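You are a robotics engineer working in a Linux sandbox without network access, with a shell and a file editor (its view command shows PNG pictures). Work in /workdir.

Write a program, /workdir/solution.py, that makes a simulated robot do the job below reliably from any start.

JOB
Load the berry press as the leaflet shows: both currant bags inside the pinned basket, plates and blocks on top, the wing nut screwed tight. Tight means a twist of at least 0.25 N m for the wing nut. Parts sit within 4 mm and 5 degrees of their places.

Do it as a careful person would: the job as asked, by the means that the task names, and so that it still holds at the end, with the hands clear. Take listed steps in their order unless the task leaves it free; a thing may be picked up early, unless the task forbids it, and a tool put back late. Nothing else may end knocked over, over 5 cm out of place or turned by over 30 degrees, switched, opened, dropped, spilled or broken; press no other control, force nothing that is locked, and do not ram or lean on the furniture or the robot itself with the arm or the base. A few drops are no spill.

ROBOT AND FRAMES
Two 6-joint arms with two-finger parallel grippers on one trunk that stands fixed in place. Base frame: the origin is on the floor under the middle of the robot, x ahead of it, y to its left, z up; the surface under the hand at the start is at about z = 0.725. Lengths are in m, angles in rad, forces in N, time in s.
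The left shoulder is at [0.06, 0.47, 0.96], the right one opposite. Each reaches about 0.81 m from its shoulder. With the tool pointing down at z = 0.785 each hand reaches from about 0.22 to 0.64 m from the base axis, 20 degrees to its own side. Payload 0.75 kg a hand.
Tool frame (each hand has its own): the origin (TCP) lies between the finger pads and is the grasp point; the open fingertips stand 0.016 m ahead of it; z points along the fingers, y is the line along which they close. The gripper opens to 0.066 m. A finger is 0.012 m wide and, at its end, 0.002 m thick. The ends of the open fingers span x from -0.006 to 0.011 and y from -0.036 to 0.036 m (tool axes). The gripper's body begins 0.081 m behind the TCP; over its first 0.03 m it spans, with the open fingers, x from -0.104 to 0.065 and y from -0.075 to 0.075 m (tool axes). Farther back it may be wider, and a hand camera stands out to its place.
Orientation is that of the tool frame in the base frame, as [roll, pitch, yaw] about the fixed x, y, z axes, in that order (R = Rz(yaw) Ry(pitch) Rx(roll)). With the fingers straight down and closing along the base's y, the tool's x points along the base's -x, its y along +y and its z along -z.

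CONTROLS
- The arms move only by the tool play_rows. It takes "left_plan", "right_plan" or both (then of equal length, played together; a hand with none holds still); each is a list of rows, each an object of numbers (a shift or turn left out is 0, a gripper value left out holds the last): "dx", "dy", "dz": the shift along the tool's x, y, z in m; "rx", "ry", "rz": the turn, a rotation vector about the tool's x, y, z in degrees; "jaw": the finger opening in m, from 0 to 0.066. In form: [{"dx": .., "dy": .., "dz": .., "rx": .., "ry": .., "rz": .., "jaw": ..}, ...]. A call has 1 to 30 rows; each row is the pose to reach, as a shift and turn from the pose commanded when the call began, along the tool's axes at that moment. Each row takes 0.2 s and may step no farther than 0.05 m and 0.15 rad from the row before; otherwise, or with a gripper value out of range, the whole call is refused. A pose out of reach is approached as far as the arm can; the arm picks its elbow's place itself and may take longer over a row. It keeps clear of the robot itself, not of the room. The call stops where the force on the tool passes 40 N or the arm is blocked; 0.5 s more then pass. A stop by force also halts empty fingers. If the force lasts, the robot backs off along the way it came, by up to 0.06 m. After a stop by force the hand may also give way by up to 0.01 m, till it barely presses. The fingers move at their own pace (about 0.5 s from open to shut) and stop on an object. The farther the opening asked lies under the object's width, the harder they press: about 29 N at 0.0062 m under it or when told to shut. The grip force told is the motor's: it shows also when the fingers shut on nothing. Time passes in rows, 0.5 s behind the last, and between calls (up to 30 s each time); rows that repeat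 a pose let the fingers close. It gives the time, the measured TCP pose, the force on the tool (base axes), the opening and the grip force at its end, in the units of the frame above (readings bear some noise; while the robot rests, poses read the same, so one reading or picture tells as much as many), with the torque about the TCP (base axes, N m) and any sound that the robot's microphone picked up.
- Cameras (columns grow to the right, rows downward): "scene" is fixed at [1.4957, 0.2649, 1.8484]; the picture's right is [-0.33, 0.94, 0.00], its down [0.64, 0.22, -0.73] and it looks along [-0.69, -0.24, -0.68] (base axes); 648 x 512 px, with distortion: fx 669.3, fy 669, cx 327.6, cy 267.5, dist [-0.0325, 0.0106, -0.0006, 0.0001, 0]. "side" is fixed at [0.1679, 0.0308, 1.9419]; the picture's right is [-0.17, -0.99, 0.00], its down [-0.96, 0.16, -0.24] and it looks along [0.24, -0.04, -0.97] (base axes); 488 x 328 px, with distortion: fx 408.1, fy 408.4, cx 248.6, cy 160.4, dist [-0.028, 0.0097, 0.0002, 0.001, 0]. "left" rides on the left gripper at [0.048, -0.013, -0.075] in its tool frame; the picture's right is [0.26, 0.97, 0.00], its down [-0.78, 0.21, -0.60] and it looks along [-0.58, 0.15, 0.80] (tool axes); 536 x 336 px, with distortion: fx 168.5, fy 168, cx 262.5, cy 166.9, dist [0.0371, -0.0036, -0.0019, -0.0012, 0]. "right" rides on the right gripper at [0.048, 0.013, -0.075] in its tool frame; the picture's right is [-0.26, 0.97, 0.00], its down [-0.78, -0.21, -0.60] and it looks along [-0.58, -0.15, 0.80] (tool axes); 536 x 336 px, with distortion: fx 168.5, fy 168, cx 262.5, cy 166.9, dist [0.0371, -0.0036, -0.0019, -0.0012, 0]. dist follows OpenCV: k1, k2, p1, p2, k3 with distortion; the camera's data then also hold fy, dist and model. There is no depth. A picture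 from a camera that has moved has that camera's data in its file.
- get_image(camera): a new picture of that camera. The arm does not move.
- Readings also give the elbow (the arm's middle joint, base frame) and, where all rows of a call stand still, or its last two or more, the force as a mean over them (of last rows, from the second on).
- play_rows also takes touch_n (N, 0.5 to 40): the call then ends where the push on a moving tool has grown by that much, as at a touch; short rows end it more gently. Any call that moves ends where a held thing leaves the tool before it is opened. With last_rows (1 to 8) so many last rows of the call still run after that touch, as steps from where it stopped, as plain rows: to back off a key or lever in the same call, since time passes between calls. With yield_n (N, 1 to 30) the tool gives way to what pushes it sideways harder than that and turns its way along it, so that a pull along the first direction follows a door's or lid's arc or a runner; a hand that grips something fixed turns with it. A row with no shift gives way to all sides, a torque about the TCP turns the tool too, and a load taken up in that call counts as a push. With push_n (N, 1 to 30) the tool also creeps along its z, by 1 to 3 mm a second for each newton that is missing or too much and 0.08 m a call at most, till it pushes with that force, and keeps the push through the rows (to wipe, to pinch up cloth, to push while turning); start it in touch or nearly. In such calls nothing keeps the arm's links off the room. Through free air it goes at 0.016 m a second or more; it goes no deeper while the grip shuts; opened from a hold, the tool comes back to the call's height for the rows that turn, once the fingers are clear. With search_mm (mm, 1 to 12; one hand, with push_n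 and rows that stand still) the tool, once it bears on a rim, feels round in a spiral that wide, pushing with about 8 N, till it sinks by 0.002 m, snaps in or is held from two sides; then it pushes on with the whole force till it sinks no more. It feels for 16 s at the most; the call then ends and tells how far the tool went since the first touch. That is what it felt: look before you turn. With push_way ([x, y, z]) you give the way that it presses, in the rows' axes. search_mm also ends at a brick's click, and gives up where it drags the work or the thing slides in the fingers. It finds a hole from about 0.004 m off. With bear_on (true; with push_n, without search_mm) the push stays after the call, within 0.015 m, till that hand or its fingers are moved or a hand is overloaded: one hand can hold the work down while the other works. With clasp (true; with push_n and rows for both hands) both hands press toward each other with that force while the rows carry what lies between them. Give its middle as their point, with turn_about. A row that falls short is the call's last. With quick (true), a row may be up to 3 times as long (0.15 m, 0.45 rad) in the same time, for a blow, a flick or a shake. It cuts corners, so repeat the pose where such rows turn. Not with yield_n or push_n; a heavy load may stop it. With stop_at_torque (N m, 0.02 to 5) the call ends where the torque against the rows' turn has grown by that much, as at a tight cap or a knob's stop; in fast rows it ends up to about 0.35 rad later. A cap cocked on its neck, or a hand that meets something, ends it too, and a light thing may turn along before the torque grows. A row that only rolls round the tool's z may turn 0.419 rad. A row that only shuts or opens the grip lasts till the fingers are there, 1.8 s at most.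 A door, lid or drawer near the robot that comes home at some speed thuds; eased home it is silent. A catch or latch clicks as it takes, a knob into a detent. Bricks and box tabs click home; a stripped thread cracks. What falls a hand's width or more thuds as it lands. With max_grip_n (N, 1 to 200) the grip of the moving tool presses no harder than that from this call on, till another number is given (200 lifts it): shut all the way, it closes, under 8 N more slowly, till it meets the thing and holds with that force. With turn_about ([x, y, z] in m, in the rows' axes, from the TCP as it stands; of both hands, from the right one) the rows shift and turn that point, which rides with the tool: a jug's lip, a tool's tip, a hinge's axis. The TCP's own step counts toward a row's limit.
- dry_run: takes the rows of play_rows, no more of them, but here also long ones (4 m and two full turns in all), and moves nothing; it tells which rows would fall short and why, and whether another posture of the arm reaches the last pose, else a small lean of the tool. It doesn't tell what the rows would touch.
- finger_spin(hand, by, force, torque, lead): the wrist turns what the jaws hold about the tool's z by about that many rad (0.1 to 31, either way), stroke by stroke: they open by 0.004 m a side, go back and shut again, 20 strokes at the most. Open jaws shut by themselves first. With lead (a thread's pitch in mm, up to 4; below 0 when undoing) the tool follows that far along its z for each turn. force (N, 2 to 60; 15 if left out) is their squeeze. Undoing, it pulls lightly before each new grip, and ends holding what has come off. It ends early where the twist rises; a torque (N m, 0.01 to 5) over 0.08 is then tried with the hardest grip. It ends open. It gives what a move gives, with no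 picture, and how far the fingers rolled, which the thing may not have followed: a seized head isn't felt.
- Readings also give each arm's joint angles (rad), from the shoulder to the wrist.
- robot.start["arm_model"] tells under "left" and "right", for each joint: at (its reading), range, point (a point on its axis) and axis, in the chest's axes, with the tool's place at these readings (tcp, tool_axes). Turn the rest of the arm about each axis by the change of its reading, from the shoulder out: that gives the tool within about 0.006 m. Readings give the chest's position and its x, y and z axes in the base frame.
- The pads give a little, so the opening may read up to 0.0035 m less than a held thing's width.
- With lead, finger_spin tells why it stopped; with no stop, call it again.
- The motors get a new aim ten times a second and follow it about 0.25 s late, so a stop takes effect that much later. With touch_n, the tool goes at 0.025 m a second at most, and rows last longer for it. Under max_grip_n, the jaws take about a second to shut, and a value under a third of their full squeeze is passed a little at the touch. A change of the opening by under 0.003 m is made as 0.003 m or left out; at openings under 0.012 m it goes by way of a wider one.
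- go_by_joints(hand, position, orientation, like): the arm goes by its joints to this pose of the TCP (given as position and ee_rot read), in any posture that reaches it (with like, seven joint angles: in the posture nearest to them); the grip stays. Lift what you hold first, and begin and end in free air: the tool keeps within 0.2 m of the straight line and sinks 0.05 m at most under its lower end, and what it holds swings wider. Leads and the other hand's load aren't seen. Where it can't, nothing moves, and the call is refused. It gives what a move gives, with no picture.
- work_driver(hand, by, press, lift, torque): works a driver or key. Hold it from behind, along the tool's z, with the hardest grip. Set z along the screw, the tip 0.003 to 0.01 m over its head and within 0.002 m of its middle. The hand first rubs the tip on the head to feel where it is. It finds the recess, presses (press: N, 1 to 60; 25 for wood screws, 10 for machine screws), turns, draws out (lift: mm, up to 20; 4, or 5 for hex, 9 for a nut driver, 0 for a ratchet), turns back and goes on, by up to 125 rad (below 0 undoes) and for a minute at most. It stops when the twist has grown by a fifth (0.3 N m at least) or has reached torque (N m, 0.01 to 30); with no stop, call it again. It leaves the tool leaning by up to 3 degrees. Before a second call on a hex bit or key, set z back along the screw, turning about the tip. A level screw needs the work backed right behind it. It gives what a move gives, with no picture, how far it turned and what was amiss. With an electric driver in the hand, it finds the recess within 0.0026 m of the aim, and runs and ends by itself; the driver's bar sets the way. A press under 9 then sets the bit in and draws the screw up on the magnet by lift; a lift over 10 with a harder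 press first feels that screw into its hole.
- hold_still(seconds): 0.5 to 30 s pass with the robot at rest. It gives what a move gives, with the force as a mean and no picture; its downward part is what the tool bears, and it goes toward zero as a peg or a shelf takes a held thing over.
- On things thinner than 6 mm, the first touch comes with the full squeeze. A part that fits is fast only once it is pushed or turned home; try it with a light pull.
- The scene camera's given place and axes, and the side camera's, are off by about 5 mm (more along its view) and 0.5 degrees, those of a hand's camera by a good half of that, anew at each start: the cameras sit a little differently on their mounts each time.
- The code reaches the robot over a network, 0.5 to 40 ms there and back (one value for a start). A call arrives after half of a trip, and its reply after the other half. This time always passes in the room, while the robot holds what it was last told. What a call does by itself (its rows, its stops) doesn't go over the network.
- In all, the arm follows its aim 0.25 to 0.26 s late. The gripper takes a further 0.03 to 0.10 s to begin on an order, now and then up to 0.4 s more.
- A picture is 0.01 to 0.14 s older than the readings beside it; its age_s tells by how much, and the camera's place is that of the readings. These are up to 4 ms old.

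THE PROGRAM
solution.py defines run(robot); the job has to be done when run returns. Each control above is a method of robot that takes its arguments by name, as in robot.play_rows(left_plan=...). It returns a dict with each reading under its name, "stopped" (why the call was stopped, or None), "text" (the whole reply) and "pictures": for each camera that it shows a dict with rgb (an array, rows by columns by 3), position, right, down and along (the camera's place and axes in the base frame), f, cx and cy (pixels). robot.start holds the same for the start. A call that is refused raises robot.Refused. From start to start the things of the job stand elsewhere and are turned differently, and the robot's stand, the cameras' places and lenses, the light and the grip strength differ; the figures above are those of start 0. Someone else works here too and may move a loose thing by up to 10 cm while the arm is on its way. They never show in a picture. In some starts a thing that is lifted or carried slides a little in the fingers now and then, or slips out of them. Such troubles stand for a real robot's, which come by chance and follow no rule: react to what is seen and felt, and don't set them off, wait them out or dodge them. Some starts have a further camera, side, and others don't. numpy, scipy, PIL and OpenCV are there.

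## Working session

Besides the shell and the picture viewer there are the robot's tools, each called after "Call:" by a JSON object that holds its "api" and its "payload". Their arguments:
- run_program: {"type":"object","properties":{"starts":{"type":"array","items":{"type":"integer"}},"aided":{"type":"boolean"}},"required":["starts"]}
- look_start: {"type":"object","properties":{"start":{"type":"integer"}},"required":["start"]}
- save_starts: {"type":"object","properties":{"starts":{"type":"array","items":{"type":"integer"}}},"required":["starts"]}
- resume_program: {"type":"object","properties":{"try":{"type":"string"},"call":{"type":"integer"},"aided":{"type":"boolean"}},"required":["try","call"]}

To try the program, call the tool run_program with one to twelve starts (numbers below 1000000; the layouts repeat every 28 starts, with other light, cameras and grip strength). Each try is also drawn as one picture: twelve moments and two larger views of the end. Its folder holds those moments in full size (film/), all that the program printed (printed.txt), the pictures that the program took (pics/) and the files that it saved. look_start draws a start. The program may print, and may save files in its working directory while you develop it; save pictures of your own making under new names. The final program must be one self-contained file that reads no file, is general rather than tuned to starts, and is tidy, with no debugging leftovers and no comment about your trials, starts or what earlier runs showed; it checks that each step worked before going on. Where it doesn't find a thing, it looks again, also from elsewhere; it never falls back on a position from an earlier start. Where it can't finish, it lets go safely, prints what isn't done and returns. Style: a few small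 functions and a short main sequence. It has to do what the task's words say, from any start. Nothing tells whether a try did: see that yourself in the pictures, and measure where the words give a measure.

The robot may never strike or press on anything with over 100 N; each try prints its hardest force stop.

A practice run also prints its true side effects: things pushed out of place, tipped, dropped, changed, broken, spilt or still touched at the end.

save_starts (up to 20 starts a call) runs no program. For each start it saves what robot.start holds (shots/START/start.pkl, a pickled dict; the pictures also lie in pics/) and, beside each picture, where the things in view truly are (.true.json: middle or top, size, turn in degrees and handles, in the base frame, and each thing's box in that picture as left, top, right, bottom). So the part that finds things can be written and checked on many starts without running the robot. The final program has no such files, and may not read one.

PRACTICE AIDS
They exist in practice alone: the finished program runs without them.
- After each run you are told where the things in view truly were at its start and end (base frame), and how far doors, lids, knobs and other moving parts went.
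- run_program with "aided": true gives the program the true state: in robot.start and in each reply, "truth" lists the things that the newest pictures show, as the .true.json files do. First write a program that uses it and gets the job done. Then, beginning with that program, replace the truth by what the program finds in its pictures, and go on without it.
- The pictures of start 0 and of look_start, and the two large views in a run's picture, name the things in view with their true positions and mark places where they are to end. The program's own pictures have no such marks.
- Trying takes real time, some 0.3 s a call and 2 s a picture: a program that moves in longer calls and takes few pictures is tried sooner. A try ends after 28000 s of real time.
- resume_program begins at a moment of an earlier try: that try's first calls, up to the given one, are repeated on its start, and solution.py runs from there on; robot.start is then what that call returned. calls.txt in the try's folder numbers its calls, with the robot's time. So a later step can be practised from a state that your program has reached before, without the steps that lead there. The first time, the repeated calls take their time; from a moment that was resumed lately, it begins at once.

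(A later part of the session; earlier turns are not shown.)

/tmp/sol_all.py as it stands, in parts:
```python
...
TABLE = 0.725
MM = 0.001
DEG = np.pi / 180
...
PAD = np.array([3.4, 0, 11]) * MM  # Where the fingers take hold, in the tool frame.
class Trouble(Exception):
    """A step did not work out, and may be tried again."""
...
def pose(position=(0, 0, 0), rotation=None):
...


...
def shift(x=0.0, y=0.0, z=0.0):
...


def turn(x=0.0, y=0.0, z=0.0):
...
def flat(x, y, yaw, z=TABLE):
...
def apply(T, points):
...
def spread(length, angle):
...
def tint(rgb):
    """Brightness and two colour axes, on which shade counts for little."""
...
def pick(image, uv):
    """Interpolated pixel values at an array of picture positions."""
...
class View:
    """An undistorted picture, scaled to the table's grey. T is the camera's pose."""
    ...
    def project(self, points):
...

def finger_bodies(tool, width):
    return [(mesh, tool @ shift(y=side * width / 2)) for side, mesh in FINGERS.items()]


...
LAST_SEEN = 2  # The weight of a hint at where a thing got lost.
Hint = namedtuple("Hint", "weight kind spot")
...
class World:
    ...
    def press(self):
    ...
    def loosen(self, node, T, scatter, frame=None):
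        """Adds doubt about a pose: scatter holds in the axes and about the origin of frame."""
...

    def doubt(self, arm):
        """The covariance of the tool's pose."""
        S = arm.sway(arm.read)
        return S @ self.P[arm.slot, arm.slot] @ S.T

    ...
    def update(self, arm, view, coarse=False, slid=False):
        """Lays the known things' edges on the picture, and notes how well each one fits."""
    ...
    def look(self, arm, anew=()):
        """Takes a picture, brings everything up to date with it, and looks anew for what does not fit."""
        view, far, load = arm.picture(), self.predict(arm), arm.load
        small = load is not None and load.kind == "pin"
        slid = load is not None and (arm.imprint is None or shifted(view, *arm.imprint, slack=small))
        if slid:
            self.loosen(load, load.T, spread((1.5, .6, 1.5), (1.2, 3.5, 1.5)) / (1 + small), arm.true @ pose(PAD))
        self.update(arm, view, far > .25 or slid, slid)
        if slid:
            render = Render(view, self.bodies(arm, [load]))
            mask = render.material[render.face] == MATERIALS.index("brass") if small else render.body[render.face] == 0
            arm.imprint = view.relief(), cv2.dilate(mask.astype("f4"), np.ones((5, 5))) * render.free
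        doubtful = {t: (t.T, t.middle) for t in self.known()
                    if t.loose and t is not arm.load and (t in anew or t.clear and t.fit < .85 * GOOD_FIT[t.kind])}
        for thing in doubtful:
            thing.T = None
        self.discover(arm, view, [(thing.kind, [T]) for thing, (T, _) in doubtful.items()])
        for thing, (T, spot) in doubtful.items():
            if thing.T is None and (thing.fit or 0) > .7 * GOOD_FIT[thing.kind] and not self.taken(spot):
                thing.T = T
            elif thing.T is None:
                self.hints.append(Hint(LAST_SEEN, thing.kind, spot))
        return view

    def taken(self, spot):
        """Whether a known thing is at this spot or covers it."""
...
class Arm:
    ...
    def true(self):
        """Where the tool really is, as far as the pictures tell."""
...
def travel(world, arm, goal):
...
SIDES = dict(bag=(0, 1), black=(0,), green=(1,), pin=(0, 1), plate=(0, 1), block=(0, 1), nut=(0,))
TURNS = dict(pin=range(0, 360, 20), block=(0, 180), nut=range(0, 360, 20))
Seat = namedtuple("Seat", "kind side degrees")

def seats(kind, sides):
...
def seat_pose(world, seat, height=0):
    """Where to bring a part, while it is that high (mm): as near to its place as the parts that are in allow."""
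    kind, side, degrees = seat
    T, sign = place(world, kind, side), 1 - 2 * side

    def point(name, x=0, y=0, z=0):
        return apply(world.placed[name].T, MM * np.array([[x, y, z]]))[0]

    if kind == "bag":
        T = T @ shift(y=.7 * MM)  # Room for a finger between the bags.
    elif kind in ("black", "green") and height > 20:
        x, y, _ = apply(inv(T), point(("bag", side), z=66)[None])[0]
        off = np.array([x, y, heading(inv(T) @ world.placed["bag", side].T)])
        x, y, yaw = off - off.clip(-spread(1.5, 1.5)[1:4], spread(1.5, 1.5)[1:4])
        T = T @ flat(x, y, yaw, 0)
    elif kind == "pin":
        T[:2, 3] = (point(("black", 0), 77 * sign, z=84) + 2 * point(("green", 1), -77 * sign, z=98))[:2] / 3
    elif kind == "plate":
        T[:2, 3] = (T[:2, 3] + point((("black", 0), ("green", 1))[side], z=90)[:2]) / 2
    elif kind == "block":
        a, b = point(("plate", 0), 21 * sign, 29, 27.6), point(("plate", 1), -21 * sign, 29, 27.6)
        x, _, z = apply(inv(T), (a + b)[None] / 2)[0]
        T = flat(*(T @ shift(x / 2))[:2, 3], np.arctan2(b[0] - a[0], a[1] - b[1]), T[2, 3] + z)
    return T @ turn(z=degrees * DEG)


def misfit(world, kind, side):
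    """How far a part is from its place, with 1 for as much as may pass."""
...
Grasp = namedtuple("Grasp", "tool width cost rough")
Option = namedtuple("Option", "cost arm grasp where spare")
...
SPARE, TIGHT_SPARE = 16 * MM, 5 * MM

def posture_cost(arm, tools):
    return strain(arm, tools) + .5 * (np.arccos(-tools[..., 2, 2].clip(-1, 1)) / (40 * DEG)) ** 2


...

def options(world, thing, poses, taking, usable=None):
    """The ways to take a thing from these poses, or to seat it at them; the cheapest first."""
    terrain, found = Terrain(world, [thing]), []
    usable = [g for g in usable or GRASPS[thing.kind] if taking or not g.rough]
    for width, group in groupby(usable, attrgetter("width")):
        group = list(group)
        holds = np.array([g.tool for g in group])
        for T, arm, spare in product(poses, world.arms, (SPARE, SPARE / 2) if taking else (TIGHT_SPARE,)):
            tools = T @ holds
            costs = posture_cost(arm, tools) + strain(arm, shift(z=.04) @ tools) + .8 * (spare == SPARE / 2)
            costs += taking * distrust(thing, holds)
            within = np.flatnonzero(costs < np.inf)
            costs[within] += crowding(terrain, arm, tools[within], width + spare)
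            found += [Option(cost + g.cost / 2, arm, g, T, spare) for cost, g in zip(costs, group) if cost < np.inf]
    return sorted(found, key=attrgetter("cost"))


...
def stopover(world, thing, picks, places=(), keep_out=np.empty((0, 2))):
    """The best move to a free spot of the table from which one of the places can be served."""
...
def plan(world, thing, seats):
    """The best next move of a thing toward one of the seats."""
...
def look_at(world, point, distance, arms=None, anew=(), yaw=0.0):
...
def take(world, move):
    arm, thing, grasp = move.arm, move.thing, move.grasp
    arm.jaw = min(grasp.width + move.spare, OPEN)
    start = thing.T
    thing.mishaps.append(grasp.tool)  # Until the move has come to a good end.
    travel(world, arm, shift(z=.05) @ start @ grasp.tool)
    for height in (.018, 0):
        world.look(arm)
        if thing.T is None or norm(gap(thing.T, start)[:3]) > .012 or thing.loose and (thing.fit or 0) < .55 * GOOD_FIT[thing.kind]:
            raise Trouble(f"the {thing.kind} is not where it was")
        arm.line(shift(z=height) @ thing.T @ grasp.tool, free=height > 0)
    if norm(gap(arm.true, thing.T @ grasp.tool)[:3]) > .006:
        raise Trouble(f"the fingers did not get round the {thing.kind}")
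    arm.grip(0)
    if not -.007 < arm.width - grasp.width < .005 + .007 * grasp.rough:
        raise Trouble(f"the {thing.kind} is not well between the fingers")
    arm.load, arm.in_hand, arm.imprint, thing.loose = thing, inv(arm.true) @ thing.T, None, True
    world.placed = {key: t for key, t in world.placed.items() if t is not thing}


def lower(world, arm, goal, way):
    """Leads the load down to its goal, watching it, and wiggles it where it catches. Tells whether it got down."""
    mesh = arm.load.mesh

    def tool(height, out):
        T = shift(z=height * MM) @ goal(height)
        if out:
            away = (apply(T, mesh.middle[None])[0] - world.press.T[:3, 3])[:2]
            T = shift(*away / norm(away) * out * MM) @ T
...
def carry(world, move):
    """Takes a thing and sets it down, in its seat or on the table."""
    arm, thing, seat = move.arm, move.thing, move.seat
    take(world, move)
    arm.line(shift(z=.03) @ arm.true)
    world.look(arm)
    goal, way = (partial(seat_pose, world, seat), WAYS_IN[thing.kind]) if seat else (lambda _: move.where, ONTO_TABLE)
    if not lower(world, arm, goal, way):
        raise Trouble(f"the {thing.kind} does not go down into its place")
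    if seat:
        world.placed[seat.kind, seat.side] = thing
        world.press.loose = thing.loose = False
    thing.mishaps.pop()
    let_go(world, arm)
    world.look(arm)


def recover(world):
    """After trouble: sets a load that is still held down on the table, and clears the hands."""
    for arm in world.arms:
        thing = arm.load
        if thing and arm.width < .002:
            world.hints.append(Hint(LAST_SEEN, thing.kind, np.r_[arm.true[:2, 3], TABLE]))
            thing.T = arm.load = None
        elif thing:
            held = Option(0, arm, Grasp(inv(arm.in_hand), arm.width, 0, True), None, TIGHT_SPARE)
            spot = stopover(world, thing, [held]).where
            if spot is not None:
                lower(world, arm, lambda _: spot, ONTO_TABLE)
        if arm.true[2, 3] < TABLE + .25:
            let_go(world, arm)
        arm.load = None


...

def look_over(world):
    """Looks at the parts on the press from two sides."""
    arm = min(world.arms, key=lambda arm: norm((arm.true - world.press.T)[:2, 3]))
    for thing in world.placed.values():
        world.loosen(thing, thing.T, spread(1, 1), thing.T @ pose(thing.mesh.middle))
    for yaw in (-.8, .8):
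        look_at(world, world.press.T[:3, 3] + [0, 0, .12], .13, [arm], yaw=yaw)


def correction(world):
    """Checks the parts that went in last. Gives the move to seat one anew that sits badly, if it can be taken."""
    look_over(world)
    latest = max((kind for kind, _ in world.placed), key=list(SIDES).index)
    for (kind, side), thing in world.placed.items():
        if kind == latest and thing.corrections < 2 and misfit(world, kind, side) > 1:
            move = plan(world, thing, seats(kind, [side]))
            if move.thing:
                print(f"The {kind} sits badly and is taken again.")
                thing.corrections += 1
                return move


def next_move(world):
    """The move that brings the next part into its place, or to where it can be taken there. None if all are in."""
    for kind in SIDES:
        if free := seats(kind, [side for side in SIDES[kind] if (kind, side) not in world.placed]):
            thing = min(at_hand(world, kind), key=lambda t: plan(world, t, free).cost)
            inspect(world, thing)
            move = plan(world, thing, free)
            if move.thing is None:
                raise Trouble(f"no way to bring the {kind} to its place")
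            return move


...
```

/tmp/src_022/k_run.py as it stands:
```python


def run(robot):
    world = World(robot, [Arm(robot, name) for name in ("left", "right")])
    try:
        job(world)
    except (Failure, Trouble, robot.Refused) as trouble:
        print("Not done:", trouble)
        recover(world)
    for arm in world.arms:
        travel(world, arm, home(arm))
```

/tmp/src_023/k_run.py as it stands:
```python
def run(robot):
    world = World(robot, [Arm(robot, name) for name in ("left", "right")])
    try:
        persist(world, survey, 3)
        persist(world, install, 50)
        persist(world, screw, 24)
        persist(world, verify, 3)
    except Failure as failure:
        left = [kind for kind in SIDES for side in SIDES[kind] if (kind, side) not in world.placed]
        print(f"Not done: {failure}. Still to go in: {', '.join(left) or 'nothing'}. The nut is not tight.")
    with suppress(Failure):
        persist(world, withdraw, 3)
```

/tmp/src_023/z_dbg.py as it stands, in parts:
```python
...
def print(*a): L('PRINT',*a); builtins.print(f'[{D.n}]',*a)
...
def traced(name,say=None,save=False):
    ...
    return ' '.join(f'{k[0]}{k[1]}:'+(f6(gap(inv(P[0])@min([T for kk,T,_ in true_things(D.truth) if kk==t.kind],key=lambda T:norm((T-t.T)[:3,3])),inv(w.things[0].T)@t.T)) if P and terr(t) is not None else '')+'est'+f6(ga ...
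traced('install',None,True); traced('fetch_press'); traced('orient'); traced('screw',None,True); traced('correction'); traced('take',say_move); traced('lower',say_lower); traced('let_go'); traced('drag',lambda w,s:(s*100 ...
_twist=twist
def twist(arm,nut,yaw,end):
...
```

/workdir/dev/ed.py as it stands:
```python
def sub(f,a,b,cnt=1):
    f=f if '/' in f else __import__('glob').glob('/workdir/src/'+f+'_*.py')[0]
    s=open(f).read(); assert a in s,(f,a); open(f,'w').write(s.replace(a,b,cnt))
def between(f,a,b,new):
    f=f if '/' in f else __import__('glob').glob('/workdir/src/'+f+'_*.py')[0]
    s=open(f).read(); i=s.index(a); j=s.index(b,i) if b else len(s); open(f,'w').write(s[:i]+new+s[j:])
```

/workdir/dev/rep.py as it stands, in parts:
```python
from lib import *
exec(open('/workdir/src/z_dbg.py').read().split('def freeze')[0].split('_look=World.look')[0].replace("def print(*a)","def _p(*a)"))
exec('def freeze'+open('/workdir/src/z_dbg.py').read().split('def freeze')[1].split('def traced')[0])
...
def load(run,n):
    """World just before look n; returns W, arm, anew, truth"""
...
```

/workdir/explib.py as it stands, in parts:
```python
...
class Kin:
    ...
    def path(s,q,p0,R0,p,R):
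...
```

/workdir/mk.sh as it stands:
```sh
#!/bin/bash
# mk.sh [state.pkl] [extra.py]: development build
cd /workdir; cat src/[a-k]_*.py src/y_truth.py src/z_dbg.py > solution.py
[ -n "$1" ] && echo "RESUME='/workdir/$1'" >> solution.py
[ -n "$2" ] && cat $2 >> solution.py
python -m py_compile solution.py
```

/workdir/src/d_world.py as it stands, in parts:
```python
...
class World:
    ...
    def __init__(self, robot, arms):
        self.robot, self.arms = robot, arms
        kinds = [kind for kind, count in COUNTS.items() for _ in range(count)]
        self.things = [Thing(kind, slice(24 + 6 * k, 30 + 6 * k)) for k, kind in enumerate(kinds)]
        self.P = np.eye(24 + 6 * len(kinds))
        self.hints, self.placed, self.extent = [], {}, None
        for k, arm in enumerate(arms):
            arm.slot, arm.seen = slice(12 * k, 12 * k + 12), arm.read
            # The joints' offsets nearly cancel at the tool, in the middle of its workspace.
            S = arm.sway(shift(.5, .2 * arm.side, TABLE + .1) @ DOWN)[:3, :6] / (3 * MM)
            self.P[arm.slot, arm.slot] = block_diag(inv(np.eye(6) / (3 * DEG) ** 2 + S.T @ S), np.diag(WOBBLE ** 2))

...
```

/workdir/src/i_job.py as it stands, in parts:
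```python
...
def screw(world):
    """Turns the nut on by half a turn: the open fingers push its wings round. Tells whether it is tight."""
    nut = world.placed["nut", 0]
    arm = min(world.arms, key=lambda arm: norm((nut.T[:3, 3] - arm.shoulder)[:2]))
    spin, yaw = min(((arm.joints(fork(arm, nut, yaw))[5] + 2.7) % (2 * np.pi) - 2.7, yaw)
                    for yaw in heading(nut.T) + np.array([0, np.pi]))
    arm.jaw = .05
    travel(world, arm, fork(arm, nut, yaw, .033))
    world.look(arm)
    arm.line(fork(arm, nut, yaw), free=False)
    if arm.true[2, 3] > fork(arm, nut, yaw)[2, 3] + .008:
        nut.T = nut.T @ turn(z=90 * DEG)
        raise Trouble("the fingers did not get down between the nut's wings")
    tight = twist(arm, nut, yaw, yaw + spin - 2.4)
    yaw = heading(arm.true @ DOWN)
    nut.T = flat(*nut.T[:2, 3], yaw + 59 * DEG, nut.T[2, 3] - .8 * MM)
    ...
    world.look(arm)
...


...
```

```bash
cd /workdir && cat > /tmp/e1.py <<'E'
import sys; sys.path.insert(0,'dev')
from ed import *
sub('c','''def finger_bodies(tool, width):''','''def tip_scores(view, poses):
    """For poses of a pin: how well the picture shows a grey shaft that ends in a point just there."""
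    def at(points):
        return pick(view.tint, view.project(apply(poses, MM * (np.array(points) + [slide, 0, 0]))))

    scores = []
    for slide in np.linspace(-1.5, 1.5, 5):
        shaft = np.median(at([(x, 0, z) for z in (12, 15, 18, 21) for x in (-1.5, 0, 1.5)]), 1)
        inside, beyond, beside = [np.exp(-((at(points) - shaft[:, None]) ** 2).sum(2) / .03).mean(1) for points in (
            [(x * z / 6, 0, z) for z in (2.5, 4, 6, 8, 11) for x in (-1, 0, 1)],
            [(x, 0, z) for z in (-1.5, -3, -5) for x in (-1, 0, 1)],
            [(x * (2.5 + .28 * z), 0, z) for z in (0, 2, 4, 6) for x in (-1, 1)])]
        scores.append((inside - (beyond + beside) / 2) * np.exp(-((shaft - tint((.75, .68, .65))) ** 2).sum(1) / .16))
    return np.max(scores, 0)


def finger_bodies(tool, width):''')
sub('h','''def lower(world, arm, goal, way):''','''def gauge_pin(world, arm, goal):
    """A pin may swing between the fingers, which shows only at its tip. Looks at that before three backgrounds."""
    degrees, scores = np.arange(-40, 41), 0
    swings = np.array([pose(PAD) @ turn(y=angle * DEG) @ pose(-PAD) for angle in degrees])
    for height in (120, 95, 70):
        travel(world, arm, shift(z=height * MM) @ goal(height) @ inv(arm.in_hand))
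        view = world.look(arm)
        scores += tip_scores(view, arm.true @ swings @ arm.in_hand) / 3
    if scores.max() > scores[abs(degrees) < 4].max() + .2:
        arm.in_hand = swings[scores.argmax()] @ arm.in_hand
        arm.load.T = arm.true @ arm.in_hand
        if not options(world, arm.load, [goal(0)], False, [present_grasp(arm)], [arm]):
            raise Trouble("the pin has swung between the fingers")


def lower(world, arm, goal, way):''')
sub('h','''    if not lower(world, arm, goal, way):''','''    if seat and thing.kind == "pin":
        gauge_pin(world, arm, goal)
    if not lower(world, arm, goal, way):''')
sub('h','''            held = Option(0, arm, Grasp(inv(arm.in_hand), arm.width, 0, True), None, TIGHT_SPARE)
            spot = stopover(world, thing, [held]).where''','''            spot = stopover(world, thing, [Option(0, arm, present_grasp(arm), None, TIGHT_SPARE)]).where''')
sub('h','for height in (.018, 0):','for height in (.018, -.0015):')
sub('g','''def posture_cost(arm, tools):''','''def present_grasp(arm):
    return Grasp(inv(arm.in_hand), arm.width, 0, False)


def posture_cost(arm, tools):''')
sub('g','def options(world, thing, poses, taking, usable=None):','def options(world, thing, poses, taking, usable=None, arms=None):')
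sub('g','product(poses, world.arms, (SPARE','product(poses, arms or world.arms, (SPARE')
sub('g','''        x, y, yaw = off - off.clip(-spread(1.5, 1.5)[1:4], spread(1.5, 1.5)[1:4])
        T = T @ flat(x, y, yaw, 0)''','''        T = T @ flat(*off - off.clip(-BAG_PLAY, BAG_PLAY), 0)''')
sub('g','''Seat = namedtuple(''','''BAG_PLAY = np.array([1.5 * MM, 1.5 * MM, 1.5 * DEG])  # How far a bag may be off before its half has to follow it.
Seat = namedtuple(''')
between('i','def look_over(world):','def next_move','''def look_over(world):
    """Looks at the parts on the press from two sides. Gives, for each one in sight, how well it fits at best."""
    arm, fits = min(world.arms, key=lambda arm: norm((arm.true - world.press.T)[:2, 3])), {}
    for thing in world.placed.values():
        world.loosen(thing, thing.T, spread(1, 1), thing.T @ pose(thing.mesh.middle))
    for yaw in (-.8, .8):
        look_at(world, world.press.T[:3, 3] + [0, 0, .12], .13, [arm], yaw=yaw)
        fits.update({t: max(t.fit, fits.get(t, 0)) for t in world.placed.values() if t.fit is not None})
    return fits


def correction(world):
    """Checks the parts that went in last. Gives the move to seat one anew that sits badly, if it can be taken."""
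    fits, latest = look_over(world), max((kind for kind, _ in world.placed), key=list(SIDES).index)
    for side in SIDES[latest]:
        thing = world.placed.get((latest, side))
        if thing in fits and fits[thing] < .05:
            world.lose(thing, thing.middle)
            raise Trouble(f"the {latest} is not in its place")
        if thing and thing.corrections < 2 and misfit(world, latest, side) > 1:
            move = plan(world, thing, seats(latest, [side]))
            if move.thing:
                print(f"The {latest} sits badly and is taken again.")
                thing.corrections += 1
                return move


''')
sub('d','''    def doubt(self, arm):''','''    def unseat(self, thing):
        thing.loose, self.placed = True, {key: t for key, t in self.placed.items() if t is not thing}

    def lose(self, thing, spot):
        thing.T = None
        self.unseat(thing)
        self.hints.append(Hint(LAST_SEEN, thing.kind, spot))

    def doubt(self, arm):''')
sub('d','''                self.hints.append(Hint(LAST_SEEN, thing.kind, spot))
        return view''','''                self.lose(thing, spot)
        return view''')
sub('h','''    arm.load, arm.in_hand, arm.imprint, thing.loose = thing, inv(arm.true) @ thing.T, None, True
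    world.placed = {key: t for key, t in world.placed.items() if t is not thing}''','''    arm.load, arm.in_hand, arm.imprint = thing, inv(arm.true) @ thing.T, None
    world.unseat(thing)''')
sub('h','''            world.hints.append(Hint(LAST_SEEN, thing.kind, np.r_[arm.true[:2, 3], TABLE]))
            thing.T = arm.load = None''','''            world.lose(thing, np.r_[arm.true[:2, 3], TABLE])
            arm.load = None''')
E
python /tmp/e1.py && ./mk.sh && cat dev/lib.py py && cat > dev/t_tip2.py <<'E'
from rep import *
data=pickle.load(open('/tmp/tips.pkl','rb'))
def mk(r):
    v=View.__new__(View); v.K,v.T,v.rgb,v.valid=r[0],r[1],r[2].astype('f4'),r[3]; v.tint=tint(v.rgb); return v
A=np.arange(-40,41); SW=np.array([pose(PAD)@turn(y=a*DEG)@pose(-PAD) for a in A])
out=[]
for run,row in data:
    if row[1][5]>60: continue
    s=sum(tip_scores(mk(r),SW@r[4]) for r in row[1:3])/2
    out.append((int(run),row[1][5],int(A[s.argmax()]),round(float(s.max()),2),round(float(s[37:44].max()),2)))
print([o for o in out if abs(o[2])>3]); o=np.array(out); print(len(o),np.percentile(o[:,4],[5,25,50,75]),np.percentile(o[:,2],[5,25,50,75,95]))
E
./py dev/t_tip2.py
```

```text
import sys,os,pickle,glob,time,json
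sys.path[:0]=['/workdir','/workdir/dev']
_src=''.join(open(f).read() for f in sorted(glob.glob('/workdir/src/[a-k]_*.py')))
open('/tmp/sol_all.py','w').write(_src)
exec(compile(_src,'/tmp/sol_all.py','exec'))
exec(open('/workdir/src/y_truth.py').read())
from mont import mont
np.set_printoptions(suppress=True,precision=2,linewidth=170)
def layout(s):
    import tr
    TT=[(k,T) for k,T,_ in true_things(tr.truth(s%28))]; P=dict(TT)['press']
    if 'leaflet' not in dict(TT): TT.append(('leaflet',flat(P[0,3]+.17,P[1,3]+(.05 if s%28==3 else -.02),0)))
    return TT
def draw_top(TT,label='',extra=(),sc=380):
    im=np.full((int(.66*sc),int(1.26*sc),3),255,'u1'); px=lambda p:(int(.63*sc-p[1]*sc),int(.66*sc-(p[0]-.15)*sc))
    for k,T in TT:
        c=np.array(COLOURS[MATERIALS[SHAPES[k].material[0]]] if k not in('black','green') else COLOURS[k])[::-1]*130
        for p in apply(T,SHAPES[k].cloud[::2]): cv2.circle(im,px(p),0,c.tolist(),-1)
    for a in(1,-1): cv2.circle(im,px((.06,.47*a)),int(.58*sc),(255,150,0),1)
    for p in extra: cv2.circle(im,px(p),int(.1*sc),(0,0,255),1)
    cv2.putText(im,label,(5,20),0,.6,(0,0,0),2); cv2.rectangle(im,(0,0),(im.shape[1]-1,im.shape[0]-1),(0,0,0),1)
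    return im
#!/bin/bash
cd /workdir; OMP_NUM_THREADS=1 PYTHONPATH=/workdir/dev:$PYTHONPATH timeout 570 python "$@"
[(112, 1, 5, 0.77, 0.75), (114, 1, 5, 0.75, 0.74), (115, 10, -5, 0.56, 0.55), (117, 0, 4, 0.73, 0.72), (117, 1, -5, 0.54, 0.53), (137, 18, -21, 0.51, 0.24), (139, 0, -4, 0.49, 0.49), (142, 3, -5, 0.54, 0.47)]
52 [0.5  0.61 0.71 0.77] [-5.  -1.   0.   1.   2.9]
```

```bash
cd /workdir && cat > /tmp/e2.py <<'E'
import sys; sys.path.insert(0,'dev')
from ed import *
sub('h','max() + .2:','max() + .15:')
sub('d','self.hints, self.placed, self.extent = [], {}, None','self.hints, self.placed, self.extent, self.tight = [], {}, None, False')
sub('i','    tight = twist(arm, nut, yaw, yaw + spin - 2.4)','    world.tight = twist(arm, nut, yaw, yaw + spin - 2.4)')
sub('i','''    world.look(arm)
    return tight''','''    world.look(arm)
    return world.tight''')
between('k','        left = ','    with suppress','''        left = [kind for kind in SIDES for side in SIDES[kind] if (kind, side) not in world.placed]
        print(f"Not done: {failure}. Still to go in: {', '.join(left) or 'nothing'}. Nut tight: {world.tight}.")
''')
sub('/workdir/src/z_dbg.py',"traced('install',None,True);","traced('gauge_pin'); traced('install',None,True);")
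E
python /tmp/e2.py && ./mk.sh && cat src/k_run.py
```

```text
def run(robot):
    world = World(robot, [Arm(robot, name) for name in ("left", "right")])
    try:
        persist(world, survey, 3)
        persist(world, install, 50)
        persist(world, screw, 24)
        persist(world, verify, 3)
    except Failure as failure:
        left = [kind for kind in SIDES for side in SIDES[kind] if (kind, side) not in world.placed]
        print(f"Not done: {failure}. Still to go in: {', '.join(left) or 'nothing'}. Nut tight: {world.tight}.")
    with suppress(Failure):
        persist(world, withdraw, 3)
```

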